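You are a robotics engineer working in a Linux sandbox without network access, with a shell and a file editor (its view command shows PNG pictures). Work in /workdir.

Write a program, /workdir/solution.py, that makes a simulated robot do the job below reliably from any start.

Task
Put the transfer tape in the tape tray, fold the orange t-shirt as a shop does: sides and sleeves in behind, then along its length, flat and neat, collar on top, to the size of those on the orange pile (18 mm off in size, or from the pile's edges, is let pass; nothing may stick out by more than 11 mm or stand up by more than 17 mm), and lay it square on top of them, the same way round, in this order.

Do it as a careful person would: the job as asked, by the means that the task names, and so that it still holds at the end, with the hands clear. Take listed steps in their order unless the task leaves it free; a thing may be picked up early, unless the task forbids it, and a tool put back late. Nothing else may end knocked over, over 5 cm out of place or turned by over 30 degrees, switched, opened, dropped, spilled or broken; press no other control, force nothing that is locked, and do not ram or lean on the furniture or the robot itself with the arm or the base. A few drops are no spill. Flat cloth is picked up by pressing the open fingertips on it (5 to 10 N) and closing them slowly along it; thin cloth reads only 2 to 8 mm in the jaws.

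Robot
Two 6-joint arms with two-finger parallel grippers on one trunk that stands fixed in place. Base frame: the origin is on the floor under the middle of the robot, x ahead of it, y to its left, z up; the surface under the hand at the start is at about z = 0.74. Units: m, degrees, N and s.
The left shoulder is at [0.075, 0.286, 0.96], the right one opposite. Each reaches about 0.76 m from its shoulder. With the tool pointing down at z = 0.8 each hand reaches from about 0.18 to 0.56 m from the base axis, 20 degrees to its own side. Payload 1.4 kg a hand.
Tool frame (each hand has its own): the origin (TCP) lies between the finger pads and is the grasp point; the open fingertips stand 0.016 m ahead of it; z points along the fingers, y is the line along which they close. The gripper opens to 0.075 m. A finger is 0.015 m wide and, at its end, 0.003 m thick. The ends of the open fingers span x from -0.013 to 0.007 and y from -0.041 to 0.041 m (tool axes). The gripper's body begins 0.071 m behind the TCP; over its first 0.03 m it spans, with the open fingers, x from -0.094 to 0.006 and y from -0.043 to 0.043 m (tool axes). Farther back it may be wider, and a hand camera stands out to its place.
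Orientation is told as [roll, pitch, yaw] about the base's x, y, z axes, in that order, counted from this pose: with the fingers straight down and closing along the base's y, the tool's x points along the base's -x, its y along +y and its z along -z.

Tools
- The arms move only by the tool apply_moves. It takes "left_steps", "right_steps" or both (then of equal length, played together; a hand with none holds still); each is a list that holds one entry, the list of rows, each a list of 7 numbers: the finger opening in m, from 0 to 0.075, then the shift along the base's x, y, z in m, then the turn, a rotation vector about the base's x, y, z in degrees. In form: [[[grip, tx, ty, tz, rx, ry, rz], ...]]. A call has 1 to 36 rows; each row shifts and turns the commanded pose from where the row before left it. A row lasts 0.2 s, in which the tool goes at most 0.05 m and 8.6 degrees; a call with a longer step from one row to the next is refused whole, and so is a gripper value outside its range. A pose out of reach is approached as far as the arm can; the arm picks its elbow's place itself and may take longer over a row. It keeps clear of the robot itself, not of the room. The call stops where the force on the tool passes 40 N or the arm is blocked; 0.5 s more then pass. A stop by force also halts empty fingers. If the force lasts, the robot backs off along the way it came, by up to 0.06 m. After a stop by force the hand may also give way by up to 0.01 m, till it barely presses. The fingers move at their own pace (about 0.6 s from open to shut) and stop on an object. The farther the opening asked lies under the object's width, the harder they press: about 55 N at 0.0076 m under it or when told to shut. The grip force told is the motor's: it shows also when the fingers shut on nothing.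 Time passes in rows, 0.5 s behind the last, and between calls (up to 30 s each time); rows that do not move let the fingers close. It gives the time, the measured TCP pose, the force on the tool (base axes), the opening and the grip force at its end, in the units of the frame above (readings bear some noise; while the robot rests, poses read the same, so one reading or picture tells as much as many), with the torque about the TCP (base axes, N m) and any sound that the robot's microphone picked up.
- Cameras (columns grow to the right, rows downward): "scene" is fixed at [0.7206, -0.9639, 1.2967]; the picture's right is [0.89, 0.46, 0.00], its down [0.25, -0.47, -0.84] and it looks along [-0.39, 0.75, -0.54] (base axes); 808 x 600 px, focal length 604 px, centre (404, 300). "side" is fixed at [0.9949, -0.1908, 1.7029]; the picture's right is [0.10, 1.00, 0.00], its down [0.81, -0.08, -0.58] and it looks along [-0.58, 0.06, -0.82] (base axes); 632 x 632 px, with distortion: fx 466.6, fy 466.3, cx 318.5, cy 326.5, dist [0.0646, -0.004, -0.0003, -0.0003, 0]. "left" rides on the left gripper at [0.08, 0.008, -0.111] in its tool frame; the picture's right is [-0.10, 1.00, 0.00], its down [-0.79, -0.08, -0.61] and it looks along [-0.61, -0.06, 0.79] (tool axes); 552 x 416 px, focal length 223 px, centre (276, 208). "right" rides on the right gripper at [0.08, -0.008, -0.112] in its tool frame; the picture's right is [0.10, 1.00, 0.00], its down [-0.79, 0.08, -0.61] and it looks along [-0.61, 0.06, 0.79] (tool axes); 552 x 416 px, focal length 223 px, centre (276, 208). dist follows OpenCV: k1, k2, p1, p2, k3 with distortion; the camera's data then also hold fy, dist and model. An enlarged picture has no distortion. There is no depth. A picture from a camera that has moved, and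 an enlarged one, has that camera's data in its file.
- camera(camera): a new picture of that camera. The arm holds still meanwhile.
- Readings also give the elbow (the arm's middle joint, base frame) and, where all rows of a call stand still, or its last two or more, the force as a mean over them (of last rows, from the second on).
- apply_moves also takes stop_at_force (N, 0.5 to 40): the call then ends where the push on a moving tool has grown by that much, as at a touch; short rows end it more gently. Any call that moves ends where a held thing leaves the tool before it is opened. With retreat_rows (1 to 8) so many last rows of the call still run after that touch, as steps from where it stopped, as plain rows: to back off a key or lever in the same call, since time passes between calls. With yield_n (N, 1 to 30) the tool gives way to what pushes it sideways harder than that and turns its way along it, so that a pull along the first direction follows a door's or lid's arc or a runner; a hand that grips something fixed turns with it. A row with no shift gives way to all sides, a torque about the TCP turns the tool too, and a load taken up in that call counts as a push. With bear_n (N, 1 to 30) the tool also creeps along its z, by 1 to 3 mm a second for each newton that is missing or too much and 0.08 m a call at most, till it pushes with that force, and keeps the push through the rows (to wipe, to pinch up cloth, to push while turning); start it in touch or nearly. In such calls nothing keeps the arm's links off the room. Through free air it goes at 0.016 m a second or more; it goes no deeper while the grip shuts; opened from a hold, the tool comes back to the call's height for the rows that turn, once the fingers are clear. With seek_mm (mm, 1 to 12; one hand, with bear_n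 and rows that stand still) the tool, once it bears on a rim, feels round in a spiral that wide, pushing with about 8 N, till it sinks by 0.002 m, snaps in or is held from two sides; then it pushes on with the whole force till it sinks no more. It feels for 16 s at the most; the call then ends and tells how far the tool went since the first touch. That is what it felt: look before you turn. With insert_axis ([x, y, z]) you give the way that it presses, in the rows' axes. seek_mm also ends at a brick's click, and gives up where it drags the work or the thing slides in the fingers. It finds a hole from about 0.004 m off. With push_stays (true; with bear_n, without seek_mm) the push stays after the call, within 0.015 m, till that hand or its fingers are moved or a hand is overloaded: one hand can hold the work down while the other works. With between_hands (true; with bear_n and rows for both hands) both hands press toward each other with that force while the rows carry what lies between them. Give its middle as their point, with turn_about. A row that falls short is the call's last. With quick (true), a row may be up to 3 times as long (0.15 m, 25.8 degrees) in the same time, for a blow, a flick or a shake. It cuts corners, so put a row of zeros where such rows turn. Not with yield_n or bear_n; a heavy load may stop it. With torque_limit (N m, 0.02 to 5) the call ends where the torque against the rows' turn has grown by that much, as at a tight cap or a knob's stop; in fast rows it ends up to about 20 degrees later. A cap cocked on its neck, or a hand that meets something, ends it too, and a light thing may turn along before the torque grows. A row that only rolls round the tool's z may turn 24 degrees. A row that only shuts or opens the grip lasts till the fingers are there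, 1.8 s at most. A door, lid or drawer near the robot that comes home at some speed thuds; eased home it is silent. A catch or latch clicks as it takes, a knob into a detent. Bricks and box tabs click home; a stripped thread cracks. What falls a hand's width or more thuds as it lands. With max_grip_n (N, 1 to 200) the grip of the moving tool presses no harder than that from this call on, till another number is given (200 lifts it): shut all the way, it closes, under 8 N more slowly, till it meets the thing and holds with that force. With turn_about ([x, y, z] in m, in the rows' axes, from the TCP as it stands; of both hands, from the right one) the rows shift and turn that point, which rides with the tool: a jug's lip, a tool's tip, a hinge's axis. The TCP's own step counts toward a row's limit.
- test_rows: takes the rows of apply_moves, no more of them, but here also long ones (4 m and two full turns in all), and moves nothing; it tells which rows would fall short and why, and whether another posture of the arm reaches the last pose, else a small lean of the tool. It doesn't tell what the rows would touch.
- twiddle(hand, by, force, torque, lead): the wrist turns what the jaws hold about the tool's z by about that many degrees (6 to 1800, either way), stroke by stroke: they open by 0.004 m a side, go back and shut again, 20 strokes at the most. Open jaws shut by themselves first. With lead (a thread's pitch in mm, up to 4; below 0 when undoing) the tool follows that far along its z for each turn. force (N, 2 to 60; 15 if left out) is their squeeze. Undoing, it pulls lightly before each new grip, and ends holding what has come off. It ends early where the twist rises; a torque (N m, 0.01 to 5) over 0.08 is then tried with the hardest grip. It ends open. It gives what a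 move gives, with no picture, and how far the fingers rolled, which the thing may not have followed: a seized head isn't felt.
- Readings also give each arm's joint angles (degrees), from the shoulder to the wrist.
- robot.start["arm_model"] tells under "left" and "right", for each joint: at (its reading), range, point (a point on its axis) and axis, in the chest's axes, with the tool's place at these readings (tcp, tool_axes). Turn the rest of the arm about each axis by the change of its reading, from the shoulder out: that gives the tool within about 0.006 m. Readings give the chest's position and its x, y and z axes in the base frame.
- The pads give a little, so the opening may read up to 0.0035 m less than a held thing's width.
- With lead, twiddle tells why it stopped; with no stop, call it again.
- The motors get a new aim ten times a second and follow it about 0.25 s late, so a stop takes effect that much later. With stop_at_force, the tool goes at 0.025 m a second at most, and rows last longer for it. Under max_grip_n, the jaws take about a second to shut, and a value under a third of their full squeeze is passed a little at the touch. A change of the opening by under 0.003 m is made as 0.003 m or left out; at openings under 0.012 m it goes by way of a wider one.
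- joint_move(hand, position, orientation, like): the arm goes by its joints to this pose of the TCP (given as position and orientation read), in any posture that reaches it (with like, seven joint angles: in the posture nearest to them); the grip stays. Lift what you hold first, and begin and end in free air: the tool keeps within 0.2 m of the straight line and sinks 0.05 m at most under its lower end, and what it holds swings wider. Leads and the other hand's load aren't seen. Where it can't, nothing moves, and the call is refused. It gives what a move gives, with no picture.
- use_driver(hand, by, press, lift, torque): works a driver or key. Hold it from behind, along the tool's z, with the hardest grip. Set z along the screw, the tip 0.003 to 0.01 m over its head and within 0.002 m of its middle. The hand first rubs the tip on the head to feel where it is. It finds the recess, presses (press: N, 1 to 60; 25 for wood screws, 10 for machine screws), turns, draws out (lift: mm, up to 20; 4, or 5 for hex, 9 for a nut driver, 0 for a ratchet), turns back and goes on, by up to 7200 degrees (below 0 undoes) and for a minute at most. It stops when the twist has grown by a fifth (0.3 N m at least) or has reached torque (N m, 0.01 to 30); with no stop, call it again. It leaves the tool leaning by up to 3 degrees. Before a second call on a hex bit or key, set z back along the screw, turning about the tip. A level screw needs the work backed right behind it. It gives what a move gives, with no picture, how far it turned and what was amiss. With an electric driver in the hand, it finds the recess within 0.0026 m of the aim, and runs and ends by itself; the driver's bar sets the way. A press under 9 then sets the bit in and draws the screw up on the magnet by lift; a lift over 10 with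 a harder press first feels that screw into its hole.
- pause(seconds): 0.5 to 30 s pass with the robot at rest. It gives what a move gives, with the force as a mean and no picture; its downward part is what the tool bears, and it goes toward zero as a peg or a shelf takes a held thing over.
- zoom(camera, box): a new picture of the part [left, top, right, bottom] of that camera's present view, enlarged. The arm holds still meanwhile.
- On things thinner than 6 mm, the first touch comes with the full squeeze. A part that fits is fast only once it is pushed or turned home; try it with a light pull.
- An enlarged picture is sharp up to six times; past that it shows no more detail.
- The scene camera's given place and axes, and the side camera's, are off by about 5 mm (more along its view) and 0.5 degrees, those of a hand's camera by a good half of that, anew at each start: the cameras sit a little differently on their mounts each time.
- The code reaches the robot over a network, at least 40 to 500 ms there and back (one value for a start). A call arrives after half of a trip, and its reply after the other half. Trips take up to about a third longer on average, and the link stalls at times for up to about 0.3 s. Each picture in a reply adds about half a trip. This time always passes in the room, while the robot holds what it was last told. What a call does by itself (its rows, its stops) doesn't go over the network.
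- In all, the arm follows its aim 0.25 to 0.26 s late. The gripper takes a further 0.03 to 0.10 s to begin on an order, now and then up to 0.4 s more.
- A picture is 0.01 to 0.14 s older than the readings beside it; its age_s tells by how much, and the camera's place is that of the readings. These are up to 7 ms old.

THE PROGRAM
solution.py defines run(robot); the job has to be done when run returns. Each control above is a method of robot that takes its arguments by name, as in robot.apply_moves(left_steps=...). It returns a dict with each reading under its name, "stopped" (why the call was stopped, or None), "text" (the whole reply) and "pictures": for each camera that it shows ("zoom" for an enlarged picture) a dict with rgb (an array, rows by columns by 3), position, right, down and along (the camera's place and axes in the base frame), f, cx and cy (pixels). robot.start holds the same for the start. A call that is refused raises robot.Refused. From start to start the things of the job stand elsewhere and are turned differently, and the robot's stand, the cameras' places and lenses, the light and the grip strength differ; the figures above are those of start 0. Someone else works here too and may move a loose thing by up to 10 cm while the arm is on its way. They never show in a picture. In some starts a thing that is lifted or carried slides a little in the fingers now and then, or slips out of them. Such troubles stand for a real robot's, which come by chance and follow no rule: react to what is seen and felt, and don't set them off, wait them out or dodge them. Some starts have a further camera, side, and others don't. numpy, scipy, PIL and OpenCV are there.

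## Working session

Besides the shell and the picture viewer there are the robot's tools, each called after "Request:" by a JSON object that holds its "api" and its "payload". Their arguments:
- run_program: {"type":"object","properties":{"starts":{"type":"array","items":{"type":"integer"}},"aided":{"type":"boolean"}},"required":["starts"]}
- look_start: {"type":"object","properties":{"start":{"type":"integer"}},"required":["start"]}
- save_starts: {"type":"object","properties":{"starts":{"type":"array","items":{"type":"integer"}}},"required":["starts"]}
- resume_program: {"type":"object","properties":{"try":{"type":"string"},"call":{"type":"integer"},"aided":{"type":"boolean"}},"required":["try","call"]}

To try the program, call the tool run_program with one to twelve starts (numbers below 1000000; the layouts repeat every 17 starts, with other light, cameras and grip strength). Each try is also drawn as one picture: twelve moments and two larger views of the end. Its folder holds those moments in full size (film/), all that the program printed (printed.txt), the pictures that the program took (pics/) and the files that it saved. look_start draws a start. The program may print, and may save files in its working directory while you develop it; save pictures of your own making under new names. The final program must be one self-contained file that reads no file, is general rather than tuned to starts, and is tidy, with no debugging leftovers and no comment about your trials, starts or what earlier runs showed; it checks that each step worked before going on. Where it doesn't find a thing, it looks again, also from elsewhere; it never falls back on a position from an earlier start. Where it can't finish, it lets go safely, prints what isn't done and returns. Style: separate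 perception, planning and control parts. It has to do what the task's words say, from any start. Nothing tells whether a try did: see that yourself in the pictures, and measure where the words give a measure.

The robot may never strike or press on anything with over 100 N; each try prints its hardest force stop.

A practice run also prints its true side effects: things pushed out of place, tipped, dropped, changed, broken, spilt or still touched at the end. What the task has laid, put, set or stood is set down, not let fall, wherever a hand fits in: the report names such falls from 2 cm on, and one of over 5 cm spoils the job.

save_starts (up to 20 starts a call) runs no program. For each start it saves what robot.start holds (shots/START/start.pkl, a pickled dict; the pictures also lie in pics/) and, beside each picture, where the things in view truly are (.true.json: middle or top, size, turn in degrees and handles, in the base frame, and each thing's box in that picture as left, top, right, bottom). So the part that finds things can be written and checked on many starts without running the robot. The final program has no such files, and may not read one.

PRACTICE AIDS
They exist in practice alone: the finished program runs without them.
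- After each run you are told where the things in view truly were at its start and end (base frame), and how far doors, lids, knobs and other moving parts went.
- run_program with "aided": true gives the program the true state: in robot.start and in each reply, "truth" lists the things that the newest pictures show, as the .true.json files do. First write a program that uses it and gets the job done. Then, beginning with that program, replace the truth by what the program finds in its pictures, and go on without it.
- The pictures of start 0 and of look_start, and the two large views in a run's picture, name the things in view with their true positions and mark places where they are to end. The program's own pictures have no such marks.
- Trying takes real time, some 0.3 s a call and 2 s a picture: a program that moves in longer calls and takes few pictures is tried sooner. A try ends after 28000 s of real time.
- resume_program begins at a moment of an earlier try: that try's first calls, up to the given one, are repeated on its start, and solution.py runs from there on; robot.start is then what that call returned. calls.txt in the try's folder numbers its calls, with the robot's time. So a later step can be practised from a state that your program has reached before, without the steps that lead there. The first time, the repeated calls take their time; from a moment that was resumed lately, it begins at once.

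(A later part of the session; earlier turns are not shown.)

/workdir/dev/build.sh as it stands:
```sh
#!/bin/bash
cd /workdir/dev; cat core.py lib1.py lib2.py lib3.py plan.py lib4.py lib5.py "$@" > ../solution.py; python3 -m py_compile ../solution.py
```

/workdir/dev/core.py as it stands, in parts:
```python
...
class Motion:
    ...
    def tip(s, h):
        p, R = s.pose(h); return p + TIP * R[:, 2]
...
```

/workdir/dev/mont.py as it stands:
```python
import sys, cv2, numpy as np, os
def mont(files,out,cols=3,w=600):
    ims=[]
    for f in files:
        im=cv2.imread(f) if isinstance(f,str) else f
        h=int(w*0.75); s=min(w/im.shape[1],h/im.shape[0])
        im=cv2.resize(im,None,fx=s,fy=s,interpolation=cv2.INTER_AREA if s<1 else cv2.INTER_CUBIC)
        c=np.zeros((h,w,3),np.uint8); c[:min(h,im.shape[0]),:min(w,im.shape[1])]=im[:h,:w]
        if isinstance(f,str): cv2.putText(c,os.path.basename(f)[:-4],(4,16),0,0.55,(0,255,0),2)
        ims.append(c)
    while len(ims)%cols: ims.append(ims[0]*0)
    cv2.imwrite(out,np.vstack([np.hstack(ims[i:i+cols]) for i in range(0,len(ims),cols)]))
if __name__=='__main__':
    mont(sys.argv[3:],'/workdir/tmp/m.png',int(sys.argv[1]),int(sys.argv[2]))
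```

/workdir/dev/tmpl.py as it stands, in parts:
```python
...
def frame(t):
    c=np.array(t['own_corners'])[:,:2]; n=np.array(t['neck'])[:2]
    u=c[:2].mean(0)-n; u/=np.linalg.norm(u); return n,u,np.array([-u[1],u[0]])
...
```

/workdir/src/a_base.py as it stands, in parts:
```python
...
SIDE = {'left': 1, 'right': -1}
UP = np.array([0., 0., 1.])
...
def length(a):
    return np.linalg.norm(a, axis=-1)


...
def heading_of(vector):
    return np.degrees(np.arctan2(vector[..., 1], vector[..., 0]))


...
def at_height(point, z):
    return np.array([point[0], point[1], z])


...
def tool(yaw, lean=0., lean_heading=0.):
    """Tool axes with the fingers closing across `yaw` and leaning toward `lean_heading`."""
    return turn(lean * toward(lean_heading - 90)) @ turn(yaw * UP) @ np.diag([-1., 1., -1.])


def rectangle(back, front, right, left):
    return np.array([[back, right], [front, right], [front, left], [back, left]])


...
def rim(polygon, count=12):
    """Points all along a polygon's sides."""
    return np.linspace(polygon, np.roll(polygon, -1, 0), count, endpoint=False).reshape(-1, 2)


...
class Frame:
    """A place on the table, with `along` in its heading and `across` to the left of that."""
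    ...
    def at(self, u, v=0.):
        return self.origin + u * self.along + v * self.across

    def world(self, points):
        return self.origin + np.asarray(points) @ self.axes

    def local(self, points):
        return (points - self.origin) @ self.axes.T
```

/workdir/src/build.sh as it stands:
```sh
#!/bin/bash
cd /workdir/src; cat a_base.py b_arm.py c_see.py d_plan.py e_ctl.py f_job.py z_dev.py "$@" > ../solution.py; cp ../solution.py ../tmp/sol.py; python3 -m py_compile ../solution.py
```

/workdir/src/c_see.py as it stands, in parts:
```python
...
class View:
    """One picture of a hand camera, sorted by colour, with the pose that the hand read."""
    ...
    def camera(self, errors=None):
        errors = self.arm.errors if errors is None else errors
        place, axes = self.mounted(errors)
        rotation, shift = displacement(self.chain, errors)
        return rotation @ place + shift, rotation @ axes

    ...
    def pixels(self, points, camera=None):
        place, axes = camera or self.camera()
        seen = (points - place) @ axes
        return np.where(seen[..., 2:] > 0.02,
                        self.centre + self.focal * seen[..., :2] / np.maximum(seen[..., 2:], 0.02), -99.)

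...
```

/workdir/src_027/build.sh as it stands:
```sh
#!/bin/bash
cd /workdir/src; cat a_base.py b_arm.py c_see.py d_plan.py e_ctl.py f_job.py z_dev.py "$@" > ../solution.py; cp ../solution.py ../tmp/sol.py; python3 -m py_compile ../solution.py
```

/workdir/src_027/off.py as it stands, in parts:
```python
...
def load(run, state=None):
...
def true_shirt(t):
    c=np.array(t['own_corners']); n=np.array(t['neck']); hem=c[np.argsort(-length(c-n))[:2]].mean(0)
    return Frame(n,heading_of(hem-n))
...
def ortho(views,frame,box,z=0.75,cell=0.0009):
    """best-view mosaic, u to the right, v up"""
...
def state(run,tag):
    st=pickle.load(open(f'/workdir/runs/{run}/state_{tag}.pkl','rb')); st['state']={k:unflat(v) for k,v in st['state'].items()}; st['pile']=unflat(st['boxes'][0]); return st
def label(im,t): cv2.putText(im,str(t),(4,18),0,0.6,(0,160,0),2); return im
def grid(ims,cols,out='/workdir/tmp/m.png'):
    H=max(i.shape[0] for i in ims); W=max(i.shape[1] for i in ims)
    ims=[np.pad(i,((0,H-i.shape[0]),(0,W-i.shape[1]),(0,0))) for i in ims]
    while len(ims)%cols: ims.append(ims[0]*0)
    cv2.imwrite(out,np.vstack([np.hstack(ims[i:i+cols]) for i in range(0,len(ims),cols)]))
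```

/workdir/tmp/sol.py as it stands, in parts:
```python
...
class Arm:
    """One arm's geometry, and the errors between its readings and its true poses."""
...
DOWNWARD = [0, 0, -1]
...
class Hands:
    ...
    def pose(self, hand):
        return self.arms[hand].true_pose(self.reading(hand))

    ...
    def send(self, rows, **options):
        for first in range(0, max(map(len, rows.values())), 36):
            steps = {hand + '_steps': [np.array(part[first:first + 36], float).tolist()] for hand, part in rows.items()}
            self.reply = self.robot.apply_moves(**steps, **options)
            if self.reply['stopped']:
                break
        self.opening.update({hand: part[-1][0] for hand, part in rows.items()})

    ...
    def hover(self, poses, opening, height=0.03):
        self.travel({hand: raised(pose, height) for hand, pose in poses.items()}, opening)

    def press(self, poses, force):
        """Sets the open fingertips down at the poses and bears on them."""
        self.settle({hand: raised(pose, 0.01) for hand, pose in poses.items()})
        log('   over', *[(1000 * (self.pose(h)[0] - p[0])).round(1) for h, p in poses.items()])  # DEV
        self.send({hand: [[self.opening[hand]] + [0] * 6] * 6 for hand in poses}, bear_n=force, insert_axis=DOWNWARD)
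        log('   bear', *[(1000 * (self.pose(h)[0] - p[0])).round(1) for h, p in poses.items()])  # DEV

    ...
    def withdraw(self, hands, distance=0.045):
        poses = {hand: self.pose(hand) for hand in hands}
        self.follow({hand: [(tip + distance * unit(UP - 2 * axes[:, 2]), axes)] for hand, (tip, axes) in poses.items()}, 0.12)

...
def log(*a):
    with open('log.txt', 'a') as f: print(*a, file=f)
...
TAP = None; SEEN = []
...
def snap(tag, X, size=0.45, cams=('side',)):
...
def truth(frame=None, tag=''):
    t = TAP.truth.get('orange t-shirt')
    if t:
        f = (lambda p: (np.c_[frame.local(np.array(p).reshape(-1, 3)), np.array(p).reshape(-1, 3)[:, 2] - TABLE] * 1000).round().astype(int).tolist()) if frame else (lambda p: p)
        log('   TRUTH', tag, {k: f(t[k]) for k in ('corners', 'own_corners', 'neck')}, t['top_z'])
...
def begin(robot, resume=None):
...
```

View /workdir/tmp/m.png

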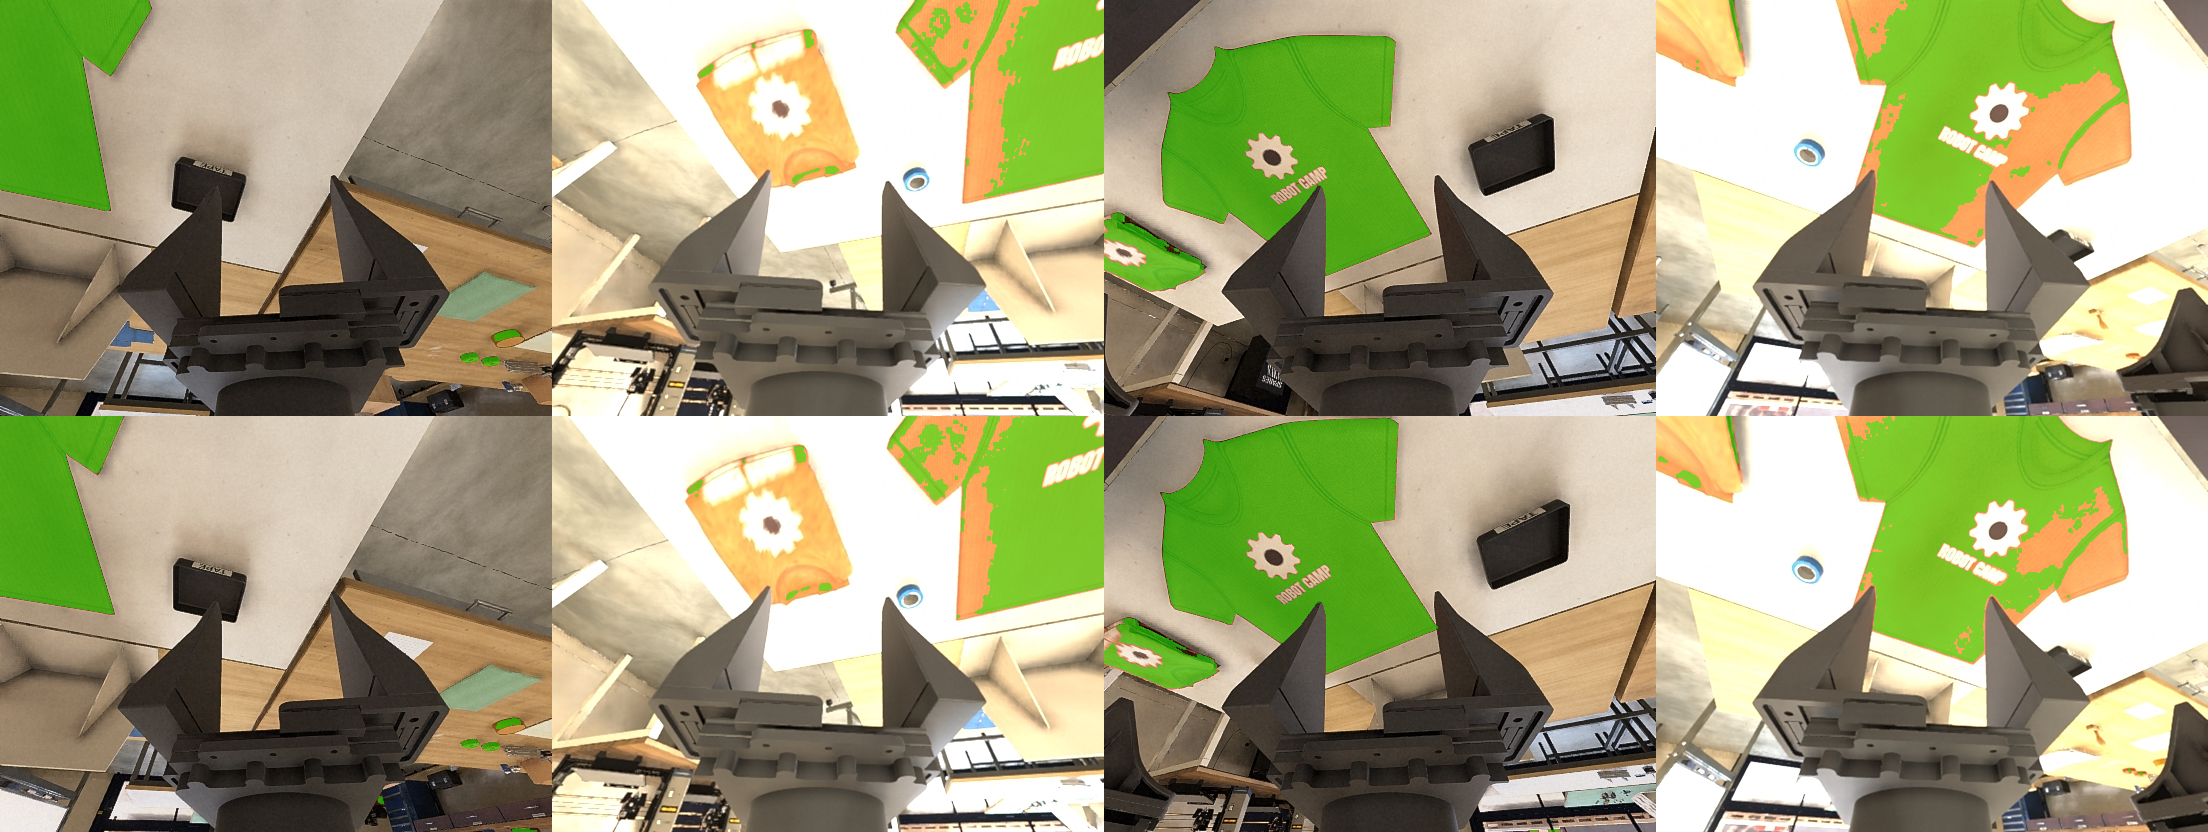

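```bash
cd /workdir/src; python3 - <<'E'
from off import *
rows=[]
for d in sorted(glob.glob('/workdir/runs/*/seen.pkl')):
    run=d.split('/')[-2]
    if int(run[:3])<26: continue
    seen=pickle.load(open(d,'rb'))
    if len(seen)<18: continue
    for i in (1,3,2):
        call,h,pic,reading,gap,tr,*e=seen[i]
        if 'orange t-shirt' not in tr: continue
        arm=Arm(np.array([0.06,0.3*SIDE[h],0.96])); pic=dict(pic); pic['rgb']=cv2.imdecode(pic['rgb'],1); v=View(pic,arm,reading,gap)
        def col(P):
            px=v.pixels(P); ok=(px.min(1)>2)&(px[:,0]<550)&(px[:,1]<165)
            return np.median(pic['rgb'][px[ok,1].astype(int),px[ok,0].astype(int)],0).astype(int) if ok.sum()>5 else None
        g=np.array(list(product(np.linspace(-1,1,9),np.linspace(-1,1,9))))
        if i==1:
            t=tr['folded orange t-shirt']; T=Frame(t['centre'],t['yaw']+90)
            s=f"{run} pile {col(T.world(g*[0.1,0.09])+0.04*UP)} table {col(T.world(rim(rectangle(-.17,.17,-.16,.16))))}"
        else:
            S=true_shirt(tr['orange t-shirt']); s+=f" | {h} shirt {col(S.world(g*[0.2,0.15]+[0.25,0]))} white {np.percentile(v.red,90):.0f}"
    print(s)
E
```

```text
027_start300 pile [183  93  43] table [211 189 161] | right shirt [147  71  35] white 227 | left shirt [153  75  36] white 230
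027_start301 pile [221 112  54] table [231 204 169] | right shirt [164  79  37] white 248 | left shirt [164  82  41] white 247
027_start302 pile [161  86  43] table [188 172 148] | right shirt [149  78  40] white 204 | left shirt [172  88  47] white 232
027_start303 pile [156  74  34] table [189 163 140] | right shirt [129  61  29] white 189 | left shirt [152  75  38] white 207
027_start304 pile [229 118  60] table [223 197 164] | right shirt [155  76  38] white 232 | left shirt [146  74  35] white 219
027_start305 pile [233 121  60] table [255 240 210] | right shirt [187  96  53] white 254 | left shirt [181  93  50] white 224
027_start306 pile [176  88  40] table [207 187 153] | right shirt [149  74  35] white 206 | left shirt [167  84  40] white 220
027_start307 pile [188  93  44] table [209 184 154] | right shirt [172  85  43] white 234 | left shirt [146  73  35] white 198
027_start308 pile [192 101  51] table [196 164 136] | right shirt [154  76  37] white 214 | left shirt [189 103  55] white 255
027_start309 pile [184  99  47] table [220 207 177] | right shirt [141  72  36] white 224 | left shirt [158  79  39] white 225
027_start310 pile [209 114  55] table [223 210 173] | right shirt [167  89  43] white 229 | left shirt [184  86  40] white 243
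027_start311 pile [192  95  45] table [235 207 176] | right shirt [174  87  46] white 221 | left shirt [169  92  49] white 196
028_start312 pile [227 123  62] table [246 223 179] | right shirt [183  93  44] white 254 | left shirt [164  84  41] white 223
028_start313 pile [193 101  47] table [212 192 161] | right shirt [151  74  34] white 235 | left shirt [134  72  34] white 206
028_start314 pile [155  80  39] table [183 171 152] | right shirt [138  70  35] white 197 | left shirt [158  78  39] white 217
028_start315 pile [209 107  52] table [242 222 196] | right shirt [157  79  39] white 248 | left shirt [144  73  34] white 212
028_start316 pile [171  92  46] table [165 151 131] | right shirt [135  69  36] white 206 | left shirt [134  68  37] white 188
028_start317 pile [207 108  51] table [238 219 189] | right shirt [168  86  43] white 231 | left shirt [156  73  33] white 214
028_start318 pile [189 101  51] table [206 187 156] | right shirt [148  73  37] white 220 | left shirt [113  50  22] white 180
028_start319 pile [255 207 113] table [255 255 255] | right shirt [255 146  84] white 255 | left shirt [161  83  44] white 231
028_start320 pile [151  76  35] table [181 165 140] | right shirt [151  73  37] white 207 | left shirt [151  75  36] white 205
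028_start321 pile [169  85  40] table [191 172 142] | right shirt [143  72  35] white 190 | left shirt [135  71  37] white 174
028_start322 pile [199  98  45] table [231 203 168] | right shirt [179  88  43] white 241 | left shirt [159  79  40] white 206
028_start323 pile [176  94  46] table [199 188 162] | right shirt [131  67  32] white 198 | left shirt [136  73  37] white 189
```

```bash
cd /workdir/src; python3 - <<'E'
from off import *
ims=[]
for k in (312,313,316,321):
    run=f'028_start{k}'; arms,views=load(run)
    for tag in ('fold_in_half','bring_to_pile','lay_on_pile'):
        st=state(run,tag); c=st['calls']; vs=[v for v in views if c<v.call][:3]
        F=st['state']['shirt'] if tag!='lay_on_pile' else st['pile'].frame
        im=ortho(vs[1:2] if 0 else vs,F,(-0.16,0.16,-0.15,0.15),0.757+0.04*(tag=='lay_on_pile'),0.0009)
        ims.append(label(im,f"{k} {tag[:5]} {vs[0].truth['orange t-shirt']['top_z']}"))
grid([ims[3*i+j] for j in range(3) for i in range(4)],4)
E
```

```text
(no output)
```

View /workdir/tmp/m.png

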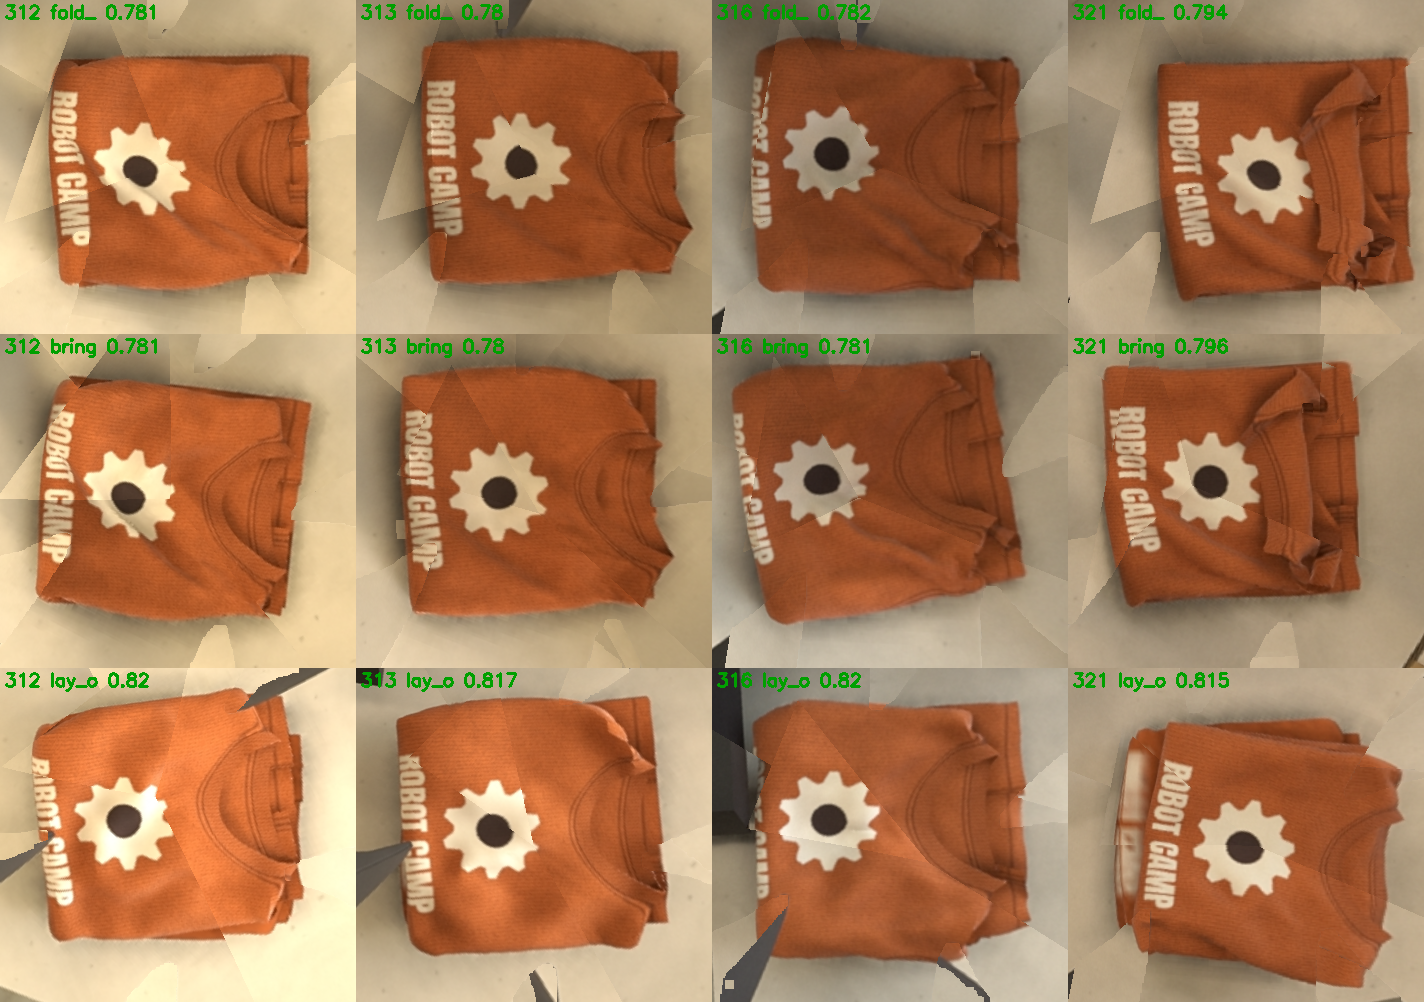

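```bash
cd /workdir; for k in 314 315 317 320; do echo "--- $k"; grep -A14 "CHECKPOINT turn_across" runs/028_start$k/log.txt | cut -c1-190 | grep -v "over\|bear\|TRUTH"; grep -m1 "^pile" runs/028_start$k/log.txt;  grep -m1 "^spun" runs/028_start$k/log.txt; grep -m1 "^tape" runs/028_start$k/log.txt; done; grep -h "shut" runs/02[5-8]*/log.txt | grep -o "\[0\.0[0-9., ]*\]$" | tr -d '[]' | tr ',' '\n' | sort -n | awk '{print $1}' | uniq -c | head -12; cat tmp/t5.py
```

```text
--- 314
== CHECKPOINT turn_across call 112 t=141 rt=193
   plan (np.float64(0.09507909771655498), array([ 3., 45.,  3., 16., 49.,  3.]))
   shut [2.  1.6 0.1] [ 1.7  1.2 -1.5] [0.0042, 0.0036]
   lift [-2.4  2.4  3.7] [-1.9 -1.1  2.6] [0.0039, 0.0034]
   carried [ 0.6 -3.9 -1.8] [-0.5  5.6 -1.4] [0.0036, 0.0034]
   carried [4.1 2.3 6.8] [3.8 0.2 9.1] [0.0034, 0.0034]
== CHECKPOINT fold_first_side call 121 t=168 rt=396
   seen [ 0.27   -0.1845  0.742 ] 87.0 0.93774366
flipped [ 0.28   -0.1888  0.742 ] 88.8037752601884 near [0.     0.0956] 89.92480064962177 hem [ 0.4829 -0.1839] sleeve [ 0.0998 -0.2828]
   plan (np.float64(0.08751268522505518), array([0., 0., 0., 4., 4., 5.]))
pile [ 0.3204 -0.3578  0.742 ] 7.076509602274996 [0.23   0.2075 0.771 ]
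spun [0.4051 0.0458 0.742 ] 91.98513749752237
tape [ 0.5281 -0.3509  0.74  ] tray [0.548 0.502 0.742]
--- 315
== CHECKPOINT turn_across call 130 t=171 rt=239
   plan (np.float64(0.09594157148196114), array([ 2., 45.,  3., 17., 49.,  3.]))
   shut [ 5.1  0.4 -0.1] [ 3.5  1.1 -1.8] [0.0017, 0.0039]
   lift [0.1 1.1 4.6] [-1.4  0.3  0.8] [0.0017, 0.0039]
   carried [ 1.2 -4.4 -7.8] [ 0.7  3.4 -3.9] [0.0014, 0.0036]
Traceback (most recent call last):
  File "solution.py", line 1407, in run
    try: main(robot)
         ~~~~^^^^^^^
  File "solution.py", line 1424, in main
    getattr(job, step)(); checkpoint(job, step)
    ~~~~~~~~~~~~~~~~~~^^
  File "solution.py", line 1233, in fold_first_side
pile [ 0.3438 -0.3299  0.742 ] -4.850993388143934 [0.2236 0.2003 0.778 ]
spun [0.4061 0.0604 0.742 ] 91.13918395768943
tape [ 0.5528 -0.2307  0.74  ] tray [0.502 0.502 0.742]
--- 317
== CHECKPOINT turn_across call 113 t=161 rt=220
   plan (np.float64(0.09568086692285371), array([ 6., 46.,  3., 12., 48.,  3.]))
   shut [2.3 0.4 1.1] [ 4.1 -0.3  0.1] [0.0039, 0.0039]
   lift [-1.   1.9  3.8] [-1.1 -0.3  3. ] [0.0039, 0.0039]
   carried [-2.4 -5.4  4.2] [-3.3  2.2 16.7] [0.0036, 0.0036]
   carried [6.2 1.4 1.2] [12.3  0.8 -8.3] [0.0034, 0.0034]
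== CHECKPOINT fold_first_side call 124 t=192 rt=549
   seen [ 0.3064 -0.2179  0.742 ] 93.0 0.9347486
flipped [ 0.3043 -0.2159  0.742 ] 92.10023828334435 near [0.     0.1021] 91.80551813328799 hem [ 0.4827 -0.1816] sleeve [ 0.1041 -0.2853]
   plan (np.float64(0.1095203966772762), array([0., 0., 0., 8., 7., 9.]))
Traceback (most recent call last):
  File "solution.py", line 1407, in run
pile [ 0.285  -0.3779  0.742 ] 0.5793162382898345 [0.2303 0.2072 0.773 ]
spun [0.4015 0.0109 0.742 ] 90.93922386525885
tape [ 0.5337 -0.294   0.74  ] tray [0.502 0.502 0.742]
--- 320
== CHECKPOINT turn_across call 116 t=140 rt=190
   plan (np.float64(0.09701643044834896), array([ 4., 44.,  3., 26., 51.,  3.]))
   shut [2.5 0.7 0. ] [2.7 1.3 1.6] [0.0029, 0.0026]
   lift [-0.   0.2  4.3] [-0.4 -0.8  7.1] [0.0029, 0.0026]
   carried [-1.6 -3.4 -2.3] [ -1.7   5.5 -12.5] [0.0029, 0.0026]
   carried [5.8 2.  6.8] [ 5.7 -2.5 12.1] [0.0026, 0.0026]
== CHECKPOINT fold_first_side call 127 t=160 rt=311
   seen [ 0.2783 -0.1055  0.742 ] 90.0 0.9230983
flipped [ 0.2805 -0.1051  0.742 ] 89.95535163365861 near [0.    0.095] 90.32396200431725 hem [ 0.4825 -0.1808] sleeve [ 0.1043 -0.2799]
   plan (np.float64(0.2061583882542184), array([ 0.,  0.,  0., 13., 24., 30.]))
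pile [ 0.3097 -0.3254  0.742 ] 22.94988713805583 [0.2303 0.2082 0.773 ]
spun [0.4073 0.1274 0.742 ] 92.81589842652083
tape [ 0.6628 -0.2555  0.74  ] tray [0.502 0.502 0.742]
      7 0.0
      1 0.0007
      2 0.0013
      1 0.0015
      2 0.0016
      2 0.0017
      1 0.0018
      6 0.0019
      5 0.002
      4 0.0021
      7 0.0022
      3 0.0023
import sys; sys.path.insert(0,'/workdir/tmp')
from t4 import *
sol.log=lambda *a:None
for i,k in enumerate(k for k in range(17) if k not in (8,11)):
    variants(i%12)
    P,sh,tape=layout(k); t0=time.time(); out=[]
    paths,e=P.spin(sh); fr=Frame(Frame(e.at(.23),92).at(-.23),92)
    paths,laid=P.flip(fr,0.102); out.append(P.last)
    laid=Frame(laid.at(0,0.01),90); fold=Frame(laid.at(0,0.102),90); cuff=Frame(laid.at(0.102,-0.286),90+32)
    along, inset, diag, psi, stroke, lean = V['sleeve']
    P.fold_over(fold,{'left':(laid.at(0.466,-0.168),*V['hem']),'right':(cuff.at(along,inset),diag,diag+psi,lean)},0.204); out.append(P.last)
    paths,strip=P.strip_slide(laid,0.204); strip=Frame(strip.at(0.008,-0.012),strip.heading+3.5)
    g={'left':(0.03,0.087),'right':(0.024,-0.087)}
    P.collar_lift(strip,g); out.append(P.last)
    hem=Frame(strip.at(0.205,-0.01),strip.heading)
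    P.collar_lay(hem,g); out.append(P.last)
    pk=Box(Frame(hem.at(-0.122),hem.heading),0.244,0.212,0.77)
    paths,f=P.packet_slide(pk)
    P.drag(f,f.at(-0.11,-0.09),P.pile.frame.at(-0.11,-0.09)); out.append(P.last)
    print(k,i%12,strip.origin[:2],strip.heading,*['%.1f %s'%(x[0],x[1].astype(int)) for x in out],'%.1fs'%(time.time()-t0))
```

```bash
cd /workdir; grep -A32 "^flipped" runs/028_start317/log.txt | cut -c1-200 | grep -v "~~\|\^\^" | tail -22; grep "^shirt" runs/028_start317/log.txt | cut -c1-500; tail -8 runs/028_start317/calls.txt | cut -c1-420; cat tmp/t4.py | head -40
```

```text
flipped [ 0.3043 -0.2159  0.742 ] 92.10023828334435 near [0.     0.1021] 91.80551813328799 hem [ 0.4827 -0.1816] sleeve [ 0.1041 -0.2853]
   TRUTH  {'corners': [[98, -271, 1], [481, -177, 2], [473, 99, 13], [12, 92, 13]], 'own_corners': [[476, 30, 8], [481, -177, 2], [98, -271, 1], [94, -63, 8]], 'neck': [[1, -8, 2]]} 0.761
   plan (np.float64(0.1095203966772762), array([0., 0., 0., 8., 7., 9.]))
Traceback (most recent call last):
  File "solution.py", line 1407, in run
    try: main(robot)
  File "solution.py", line 1424, in main
    getattr(job, step)(); checkpoint(job, step)
  File "solution.py", line 1252, in fold_second_side
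    paths = self.take(plan, 0.028)
  File "solution.py", line 1189, in take
    if len(self.hands.pinch(step_of(paths, 0))) == len(paths):
  File "solution.py", line 1021, in pinch
    self.press(poses, 8)
  File "solution.py", line 1007, in press
    self.settle({hand: raised(pose, 0.01) for hand, pose in poses.items()})
  File "solution.py", line 983, in settle
    raise Trouble('a hand does not get to its place')
<run_path>.Trouble: a hand does not get to its place

shirt [0.1975 0.0911 0.742 ] 6.011363297190798 [0.6 0.6 0.4 0.8 0.8 0.7 0.7 0.7 0.9 0.4 0.9 0.5 0.7 1.1 0.8 1.  0.8 1. ] [[0.1, -1.9, 0.7, -0.0, 0.8, 1.1, 0.0, 0.8, -1.4, 5.7, 2.5, 5.3, -0.4, -2.2, 0.2, 0.2, 0.5, 0.0, -7.2, 1.4, -4.8], [-0.1, -2.3, 1.6, -1.6, -0.3, 2.9, 0.0, 1.0, -2.8, 6.6, 2.6, 8.3, -0.1, -1.1, 3.9, 0.1, -0.0, -0.1, -15.0, -2.3, -5.6]]
129 201.1 s apply_moves
130 202.4 s pause
131 202.7 s camera
132 203.1 s camera
133 207.0 s apply_moves
134 208.1 s apply_moves
135 209.2 s apply_moves
136 210.5 s apply_moves
import sys; sys.path.insert(0,'/workdir/src')
from off import *
import json
np.set_printoptions(precision=3,linewidth=250)
def layout(k):
    T={}
    for f in sorted(glob.glob(f'/workdir/shots/{k}/pics/*.true.json')):
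        j=json.load(open(f)); j=j if isinstance(j,list) else j.get('things',j)
        for t in j:
            if 'centre' in t and not (t['name'].startswith('folded') and t['centre'][2]<0.76): T[t['name']]=t
    P=Planner({h:Arm(np.array([0.06,0.3*SIDE[h],0.96])) for h in HANDS})
    t=T['folded orange t-shirt']; P.pile=Box(Frame(t['centre'],t['yaw']+90),0.229,0.208,0.776)
    P.tray=Box(Frame(T['tape tray']['centre'],90),0.13,0.118,0.768)
    return P,true_shirt(T['orange t-shirt']),at_height(T['transfer tape']['centre'],TABLE)
if __name__=='__main__':
  for k in range(17):
    P,sh,tape=layout(k); t0=time.time()
    g=P.roll_grips('right',[tape,HANDOVER]); g2=P.roll_grips('left',[HANDOVER,P.tray.frame.origin+0.003*UP]); g0=P.roll_grips('left',[tape,P.tray.frame.origin])
    d=lambda g:g and [(round(np.degrees(np.arccos(-p[1][2,2]))),round(heading_of(p[1][:,1])-90)) for p in g]
    paths,e=P.spin(sh); a=P.last; fr=Frame(Frame(e.at(.23),92).at(-.23),92)
    paths,laid=P.flip(fr,0.106); b=P.last
    fold=Frame(laid.at(0.25,0.106),90); P.fold_over(fold,{'left':laid.at(0.468,-0.168),'right':laid.at(0.108,-0.26)},0.212); c=P.last
    print(k,d(g),d(g2),g0 and 'LEFT','y0 %.2f yc %.2f crowd %.1f'%(sh.at(.23)[1],e.at(.23)[1],P.crowding([e],SHIRT)),*['%.1f %s'%(x[0],x[1].astype(int)) for x in (a,b,c)],'%.1fs'%(time.time()-t0))
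```

View /workdir/runs/028_start317/film.png

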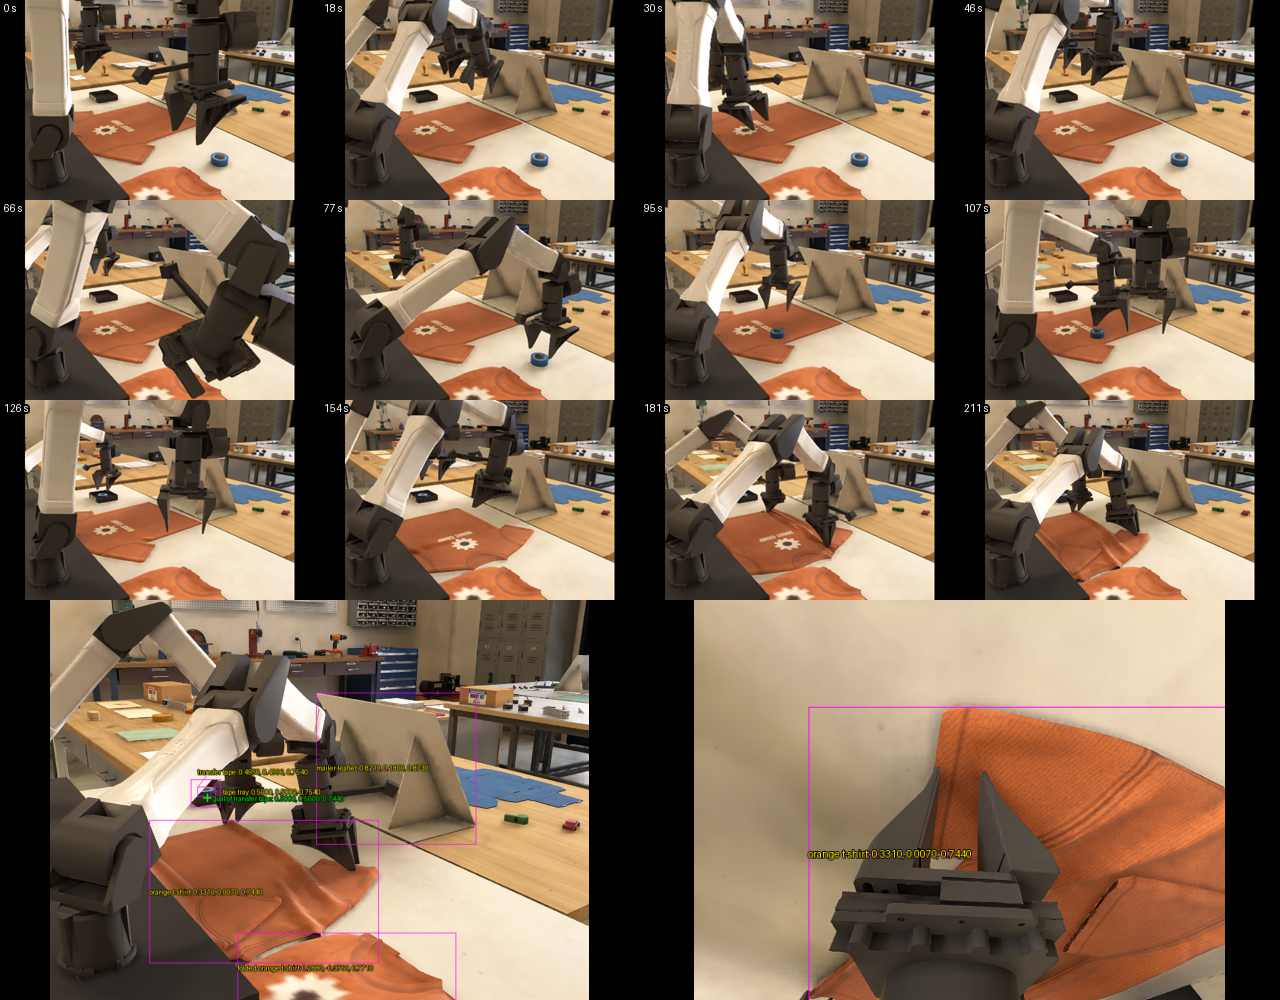

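```bash
cd /workdir/src; python3 - <<'E'
from off import *
n=0
for d in sorted(glob.glob('/workdir/runs/*/seen.pkl')):
    run=d.split('/')[-2]
    try: seen=pickle.load(open(d,'rb'))
    except Exception: continue
    n+=1; last={}; out=[]
    for s in seen:
        for name in ('transfer tape','tape tray','folded orange t-shirt','orange t-shirt'):
            t=s[5].get(name)
            if not t: continue
            c=np.array(t['centre'])
            if name in last and length(c-last[name])>0.004 and (name in('tape tray','folded orange t-shirt') or (name=='orange t-shirt' and s[0]<100) or (name=='transfer tape' and length(c-last[name])<0.11 and c[2]<0.76)): out.append((s[0],name[:9],(1000*(c-last[name])).round().astype(int).tolist()))
            last[name]=c
    if out: print(run,out[:4])
print(n)
E
grep -h "leaves\|left the tool\|slip" ../runs/*/log.txt | sort | uniq -c | cut -c1-200
```

```text
024_start201 [(98, 'transfer ', [-1, 0, -49])]
024_start204 [(108, 'transfer ', [0, -1, -50])]
024_start207 [(98, 'transfer ', [1, 0, -45])]
024_start210 [(99, 'transfer ', [0, 0, -47])]
024_start212 [(76, 'orange t-', [-15, 11, 1]), (104, 'transfer ', [0, -1, -47])]
024_start216 [(95, 'transfer ', [0, 0, -50])]
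027_start300 [(97, 'transfer ', [-1, -2, -51])]
027_start301 [(98, 'transfer ', [2, 2, -50])]
027_start302 [(96, 'transfer ', [0, 0, -43])]
027_start303 [(95, 'transfer ', [-2, -1, -51])]
027_start304 [(98, 'transfer ', [0, 0, -47])]
027_start305 [(96, 'transfer ', [1, 2, -47])]
027_start306 [(123, 'transfer ', [4, 1, -49])]
027_start307 [(100, 'transfer ', [1, -1, -41])]
027_start308 [(78, 'orange t-', [5, -3, 0]), (108, 'transfer ', [-1, 2, -46])]
027_start309 [(101, 'transfer ', [1, 1, -38])]
027_start310 [(92, 'transfer ', [0, 5, -47])]
027_start311 [(69, 'transfer ', [-6, 2, 0]), (126, 'transfer ', [2, 0, -45])]
028_start312 [(101, 'transfer ', [-2, -2, -44])]
028_start313 [(96, 'transfer ', [1, 0, -49])]
028_start314 [(95, 'transfer ', [0, 0, -46])]
028_start315 [(110, 'transfer ', [0, 2, -47])]
028_start316 [(99, 'transfer ', [1, -3, -46])]
028_start317 [(92, 'transfer ', [1, 1, -50])]
028_start318 [(98, 'transfer ', [-4, 1, -53])]
028_start320 [(97, 'transfer ', [1, -2, -49])]
028_start321 [(97, 'transfer ', [0, -1, -48])]
028_start322 [(72, 'orange t-', [11, -9, 1]), (95, 'transfer ', [-3, -2, -51])]
028_start323 [(97, 'transfer ', [0, -1, -45])]
45
      2     raise Trouble('the cloth slipped from the fingers')
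      1    NOTE 62 ['stopped in row 3 (right hand): the held thing left the tool; the commanded pose is now the measured one']
      1    NOTE 64 ['stopped in row 1 (right hand): the held thing left the tool; the commanded pose is now the measured one']
      1    NOTE 65 ['stopped in row 1 (right hand): the held thing left the tool; the commanded pose is now the measured one']
      1    STOPPED 62 stopped in row 3 (right hand): the held thing left the tool; the commanded pose is now the measured one
      1    STOPPED 64 stopped in row 1 (right hand): the held thing left the tool; the commanded pose is now the measured one
      1    STOPPED 65 stopped in row 1 (right hand): the held thing left the tool; the commanded pose is now the measured one
      2 <run_path>.Trouble: the cloth slipped from the fingers
```

```bash
cd /workdir/src; cat > x2.py <<'E'
def where(job,tag):
    TAP.camera(camera='scene')
    t=TAP.truth['folded orange t-shirt']; T=Frame(t['centre'],t['yaw']+90); s=TAP.truth['orange t-shirt']
    c=T.local(np.array(s['corners'])); da=np.mean((heading_of(c-c.mean(0))%90)-45); tip,ax=job.hands.pose('right')
    log('%-8s'%tag,'pile',T.origin[:2],T.heading,'shirt',(1000*c.mean(0)).round(1),'%.1f'%da,'neck',(1000*T.local(np.array(s['neck'][0] if isinstance(s['neck'][0],list) else s['neck']))).round(),'top',s['top_z'],'hand',(1000*T.local(tip)).round(1),'z %.1f'%(1000*tip[2]),'yaw %.1f'%(heading_of(ax[:,1])-90-T.heading),'F',job.hands.reply['right_force'])
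    return Frame(T.at(*c.mean(0)),T.heading+da),T
def main(robot):
    job=begin(robot,'/workdir/runs/028_start312/state_lay_on_pile.pkl'); h=job.hands; P=job.planner.pile
    for force,du,dv,da,n in ((4,0,-0.01,0,4),(4,0,0,-5,4),(2,0.01,0,0,4),(7,0,0.01,0,3),(2,0,0,5,4)):
        F,T=where(job,'before'); log('EXP',force,du,dv,da)
        p=(at_height(F.origin,P.top+0.007),tool(T.heading-30))
        h.hover({'right':p},0.07,0.05); h.press({'right':p},force); where(job,'pressed')
        for i in range(n):
            d=(du*T.along+dv*T.across)
            h.send({'right':[[0.07,*d/2,0,0,da/2]]*2},bear_n=force,insert_axis=DOWNWARD,push_stays=True); where(job,'step%d'%i)
        h.withdraw(['right'])
        snap('exp',P.frame.origin+0.04*UP,0.3,('scene',))
    where(job,'end')
E
./build.sh x2.py; grep "lay_on_pile" ../runs/028_start312/log.txt
```

```text
== CHECKPOINT lay_on_pile call 229 t=379 rt=1013
```

Request:
{"api": "resume_program", "payload": {"try": "028_start312", "call": 229, "aided": true}}

```text
start 312: the program ran to its end; ended at 455 s after 80 calls; force stops 0; side effects: none; picture: runs/029_start312/film.png
truly, at the start (base frame, m): transfer tape middle [0.664, -0.461, 0.75], turned -137.0 degrees; tape tray top [0.55, 0.3, 0.744], turned -90.0 degrees; orange t-shirt middle [0.412, -0.116, 0.742], its own corners (two of the hem, then the upper outer ends) [[0.684, -0.28, 0.742], [0.658, 0.084, 0.743], [0.266, 0.149, 0.742], [0.305, -0.398, 0.743]], the middle of its top edge [0.188, -0.131, 0.742], 100% lying open; folded orange t-shirt middle [0.391, -0.541, 0.771], turned -69.0 degrees; folded orange t-shirt middle [0.394, -0.545, 0.75], turned -72.0 degrees; tape tray middle [0.55, 0.3, 0.754], turned -90.0 degrees
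truly, at the end (base frame, m): transfer tape middle [0.54, 0.295, 0.754], turned -44.0 degrees; tape tray top [0.55, 0.3, 0.744], turned -90.0 degrees; orange t-shirt middle [0.363, -0.535, 0.793], its own corners (two of the hem, then the upper outer ends) [[0.463, -0.449, 0.793], [0.481, -0.501, 0.794], [0.373, -0.517, 0.786], [0.343, -0.541, 0.798]], the middle of its top edge [0.451, -0.49, 0.787], 28% lying open; folded orange t-shirt middle [0.391, -0.541, 0.771], turned -69.0 degrees; folded orange t-shirt middle [0.394, -0.545, 0.75], turned -72.0 degrees; tape tray middle [0.55, 0.3, 0.754], turned -90.0 degrees
```

```bash
cd /workdir; cut -c1-200 runs/029_start312/log.txt | sed 's/pile \[ 0.391 -0.541\] 21.0//' | grep -v "over\|bear"; python3 dev/mont.py 5 380 runs/029_start312/z*.jpg
```

```text
before    shirt [-9.  17.1] 7.5 neck [80. 25.] top 0.82 hand [-111.8  -77.7] z 833.9 yaw -83.2 F [0.8, -0.6, -0.7]
EXP 4 0 -0.01 0
pressed   shirt [-9.  17.1] 7.5 neck [80. 25.] top 0.82 hand [-9.  16.5] z 791.3 yaw -29.8 F [0.3, -1.0, 3.3]
step0     shirt [-9.  17.1] 7.5 neck [80. 25.] top 0.82 hand [-10.6  14.1] z 791.1 yaw -29.7 F [-2.8, 3.5, 3.2]
step1     shirt [-9.  17.1] 7.5 neck [80. 24.] top 0.82 hand [-11.3  10.1] z 790.9 yaw -29.8 F [-1.6, 2.8, 4.0]
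step2     shirt [-8.8 16.8] 7.6 neck [80. 21.] top 0.821 hand [-11.4   3.2] z 790.8 yaw -30.0 F [-2.0, 3.2, 4.7]
step3     shirt [-9.1 16.6] 7.7 neck [78. 16.] top 0.823 hand [-12.3  -5.3] z 791.3 yaw -30.0 F [-1.9, 4.1, 4.8]
before    shirt [-9.6 15.5] 7.3 neck [77. 14.] top 0.822 hand [ -6.9 -19.9] z 819.4 yaw -29.7 F [2.1, -1.3, -0.2]
EXP 4 0 0 -5
pressed   shirt [-9.5 15.7] 7.3 neck [77. 14.] top 0.823 hand [-8.7 14.6] z 791.3 yaw -30.3 F [-0.6, 0.9, 3.6]
step0     shirt [-9.5 15.7] 7.3 neck [77. 14.] top 0.823 hand [-8.1 12.4] z 791.0 yaw -34.9 F [2.0, -0.7, 3.9]
step1     shirt [-9.6 15.5] 7.3 neck [77. 14.] top 0.823 hand [-6.  10.8] z 790.4 yaw -39.6 F [0.3, -0.2, 3.6]
step2     shirt [-10.1  15.6] 7.2 neck [77. 14.] top 0.823 hand [-4.6  9.6] z 789.7 yaw -44.2 F [0.7, -0.8, 5.5]
step3     shirt [-10.   15.9] 7.1 neck [78. 13.] top 0.823 hand [-3.7  7.5] z 789.9 yaw -49.3 F [0.3, -0.4, 4.5]
before    shirt [-10.   15.9] 7.1 neck [78. 13.] top 0.822 hand [-11.8  18.7] z 819.1 yaw -49.6 F [0.5, 0.1, 0.7]
EXP 2 0.01 0 0
pressed   shirt [-10.   15.9] 7.1 neck [78. 13.] top 0.822 hand [-9.1 15.9] z 792.6 yaw -30.1 F [-0.3, 0.7, 1.8]
step0     shirt [-9.5 15.7] 7.0 neck [78. 13.] top 0.822 hand [-6.5 16.6] z 791.5 yaw -30.0 F [-2.6, -0.1, 3.0]
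step1     shirt [-9.3 15.6] 7.1 neck [78. 13.] top 0.823 hand [ 0.1 16.9] z 791.0 yaw -30.1 F [-2.3, -0.2, 1.7]
step2     shirt [-9.1 15.3] 7.0 neck [79. 13.] top 0.825 hand [ 8.2 16.4] z 791.4 yaw -30.2 F [0.6, -1.8, 3.2]
step3     shirt [-7.8 14.5] 7.4 neck [82. 12.] top 0.829 hand [17.6 16.9] z 790.9 yaw -30.1 F [-2.8, -1.1, 2.3]
before    shirt [-8.6 15.3] 7.4 neck [82. 12.] top 0.825 hand [25.8 13.5] z 822.3 yaw -29.8 F [-0.9, -0.9, -0.2]
EXP 7 0 0.01 0
pressed   shirt [-8.3 15.3] 7.4 neck [82. 12.] top 0.825 hand [-8.1 15. ] z 790.5 yaw -30.1 F [-0.1, 0.5, 5.0]
step0     shirt [-8.3 15.3] 7.4 neck [82. 12.] top 0.825 hand [-6.6 16.9] z 790.0 yaw -29.8 F [1.8, -1.4, 7.4]
step1     shirt [-8.7 15.7] 7.5 neck [81. 13.] top 0.825 hand [-6.  18.6] z 790.1 yaw -29.9 F [1.1, -1.8, 7.7]
step2     shirt [-8.4 15.8] 7.3 neck [81. 13.] top 0.825 hand [-5.9 20.7] z 790.5 yaw -30.1 F [1.3, -3.8, 7.8]
before    shirt [-8.8 15.4] 7.4 neck [81. 18.] top 0.821 hand [-19.2  45.1] z 815.1 yaw -29.8 F [1.0, 0.4, -1.2]
EXP 2 0 0 5
pressed   shirt [-9.  15.5] 7.4 neck [81. 18.] top 0.821 hand [-7.7 14.1] z 791.3 yaw -30.1 F [0.3, 0.3, 2.4]
step0     shirt [-9.2 15.8] 7.6 neck [81. 18.] top 0.821 hand [-9.  15.6] z 790.7 yaw -25.4 F [-0.6, -0.1, 3.5]
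step1     shirt [-9.1 16.1] 7.6 neck [81. 19.] top 0.821 hand [-11.2  16. ] z 791.5 yaw -20.5 F [1.1, -0.9, 3.5]
step2     shirt [-9.1 16.6] 7.8 neck [77. 23.] top 0.821 hand [-13.5  17.2] z 791.1 yaw -15.7 F [-0.2, 0.5, 3.5]
step3     shirt [-9.5 16.5] 7.9 neck [74. 28.] top 0.822 hand [-16.2  17.1] z 791.5 yaw -11.0 F [0.6, -0.1, 3.7]
end       shirt [-9.3 15.6] 7.7 neck [74. 26.] top 0.82 hand [-13.5  17.8] z 828.8 yaw -10.4 F [0.0, -0.3, -0.8]
```

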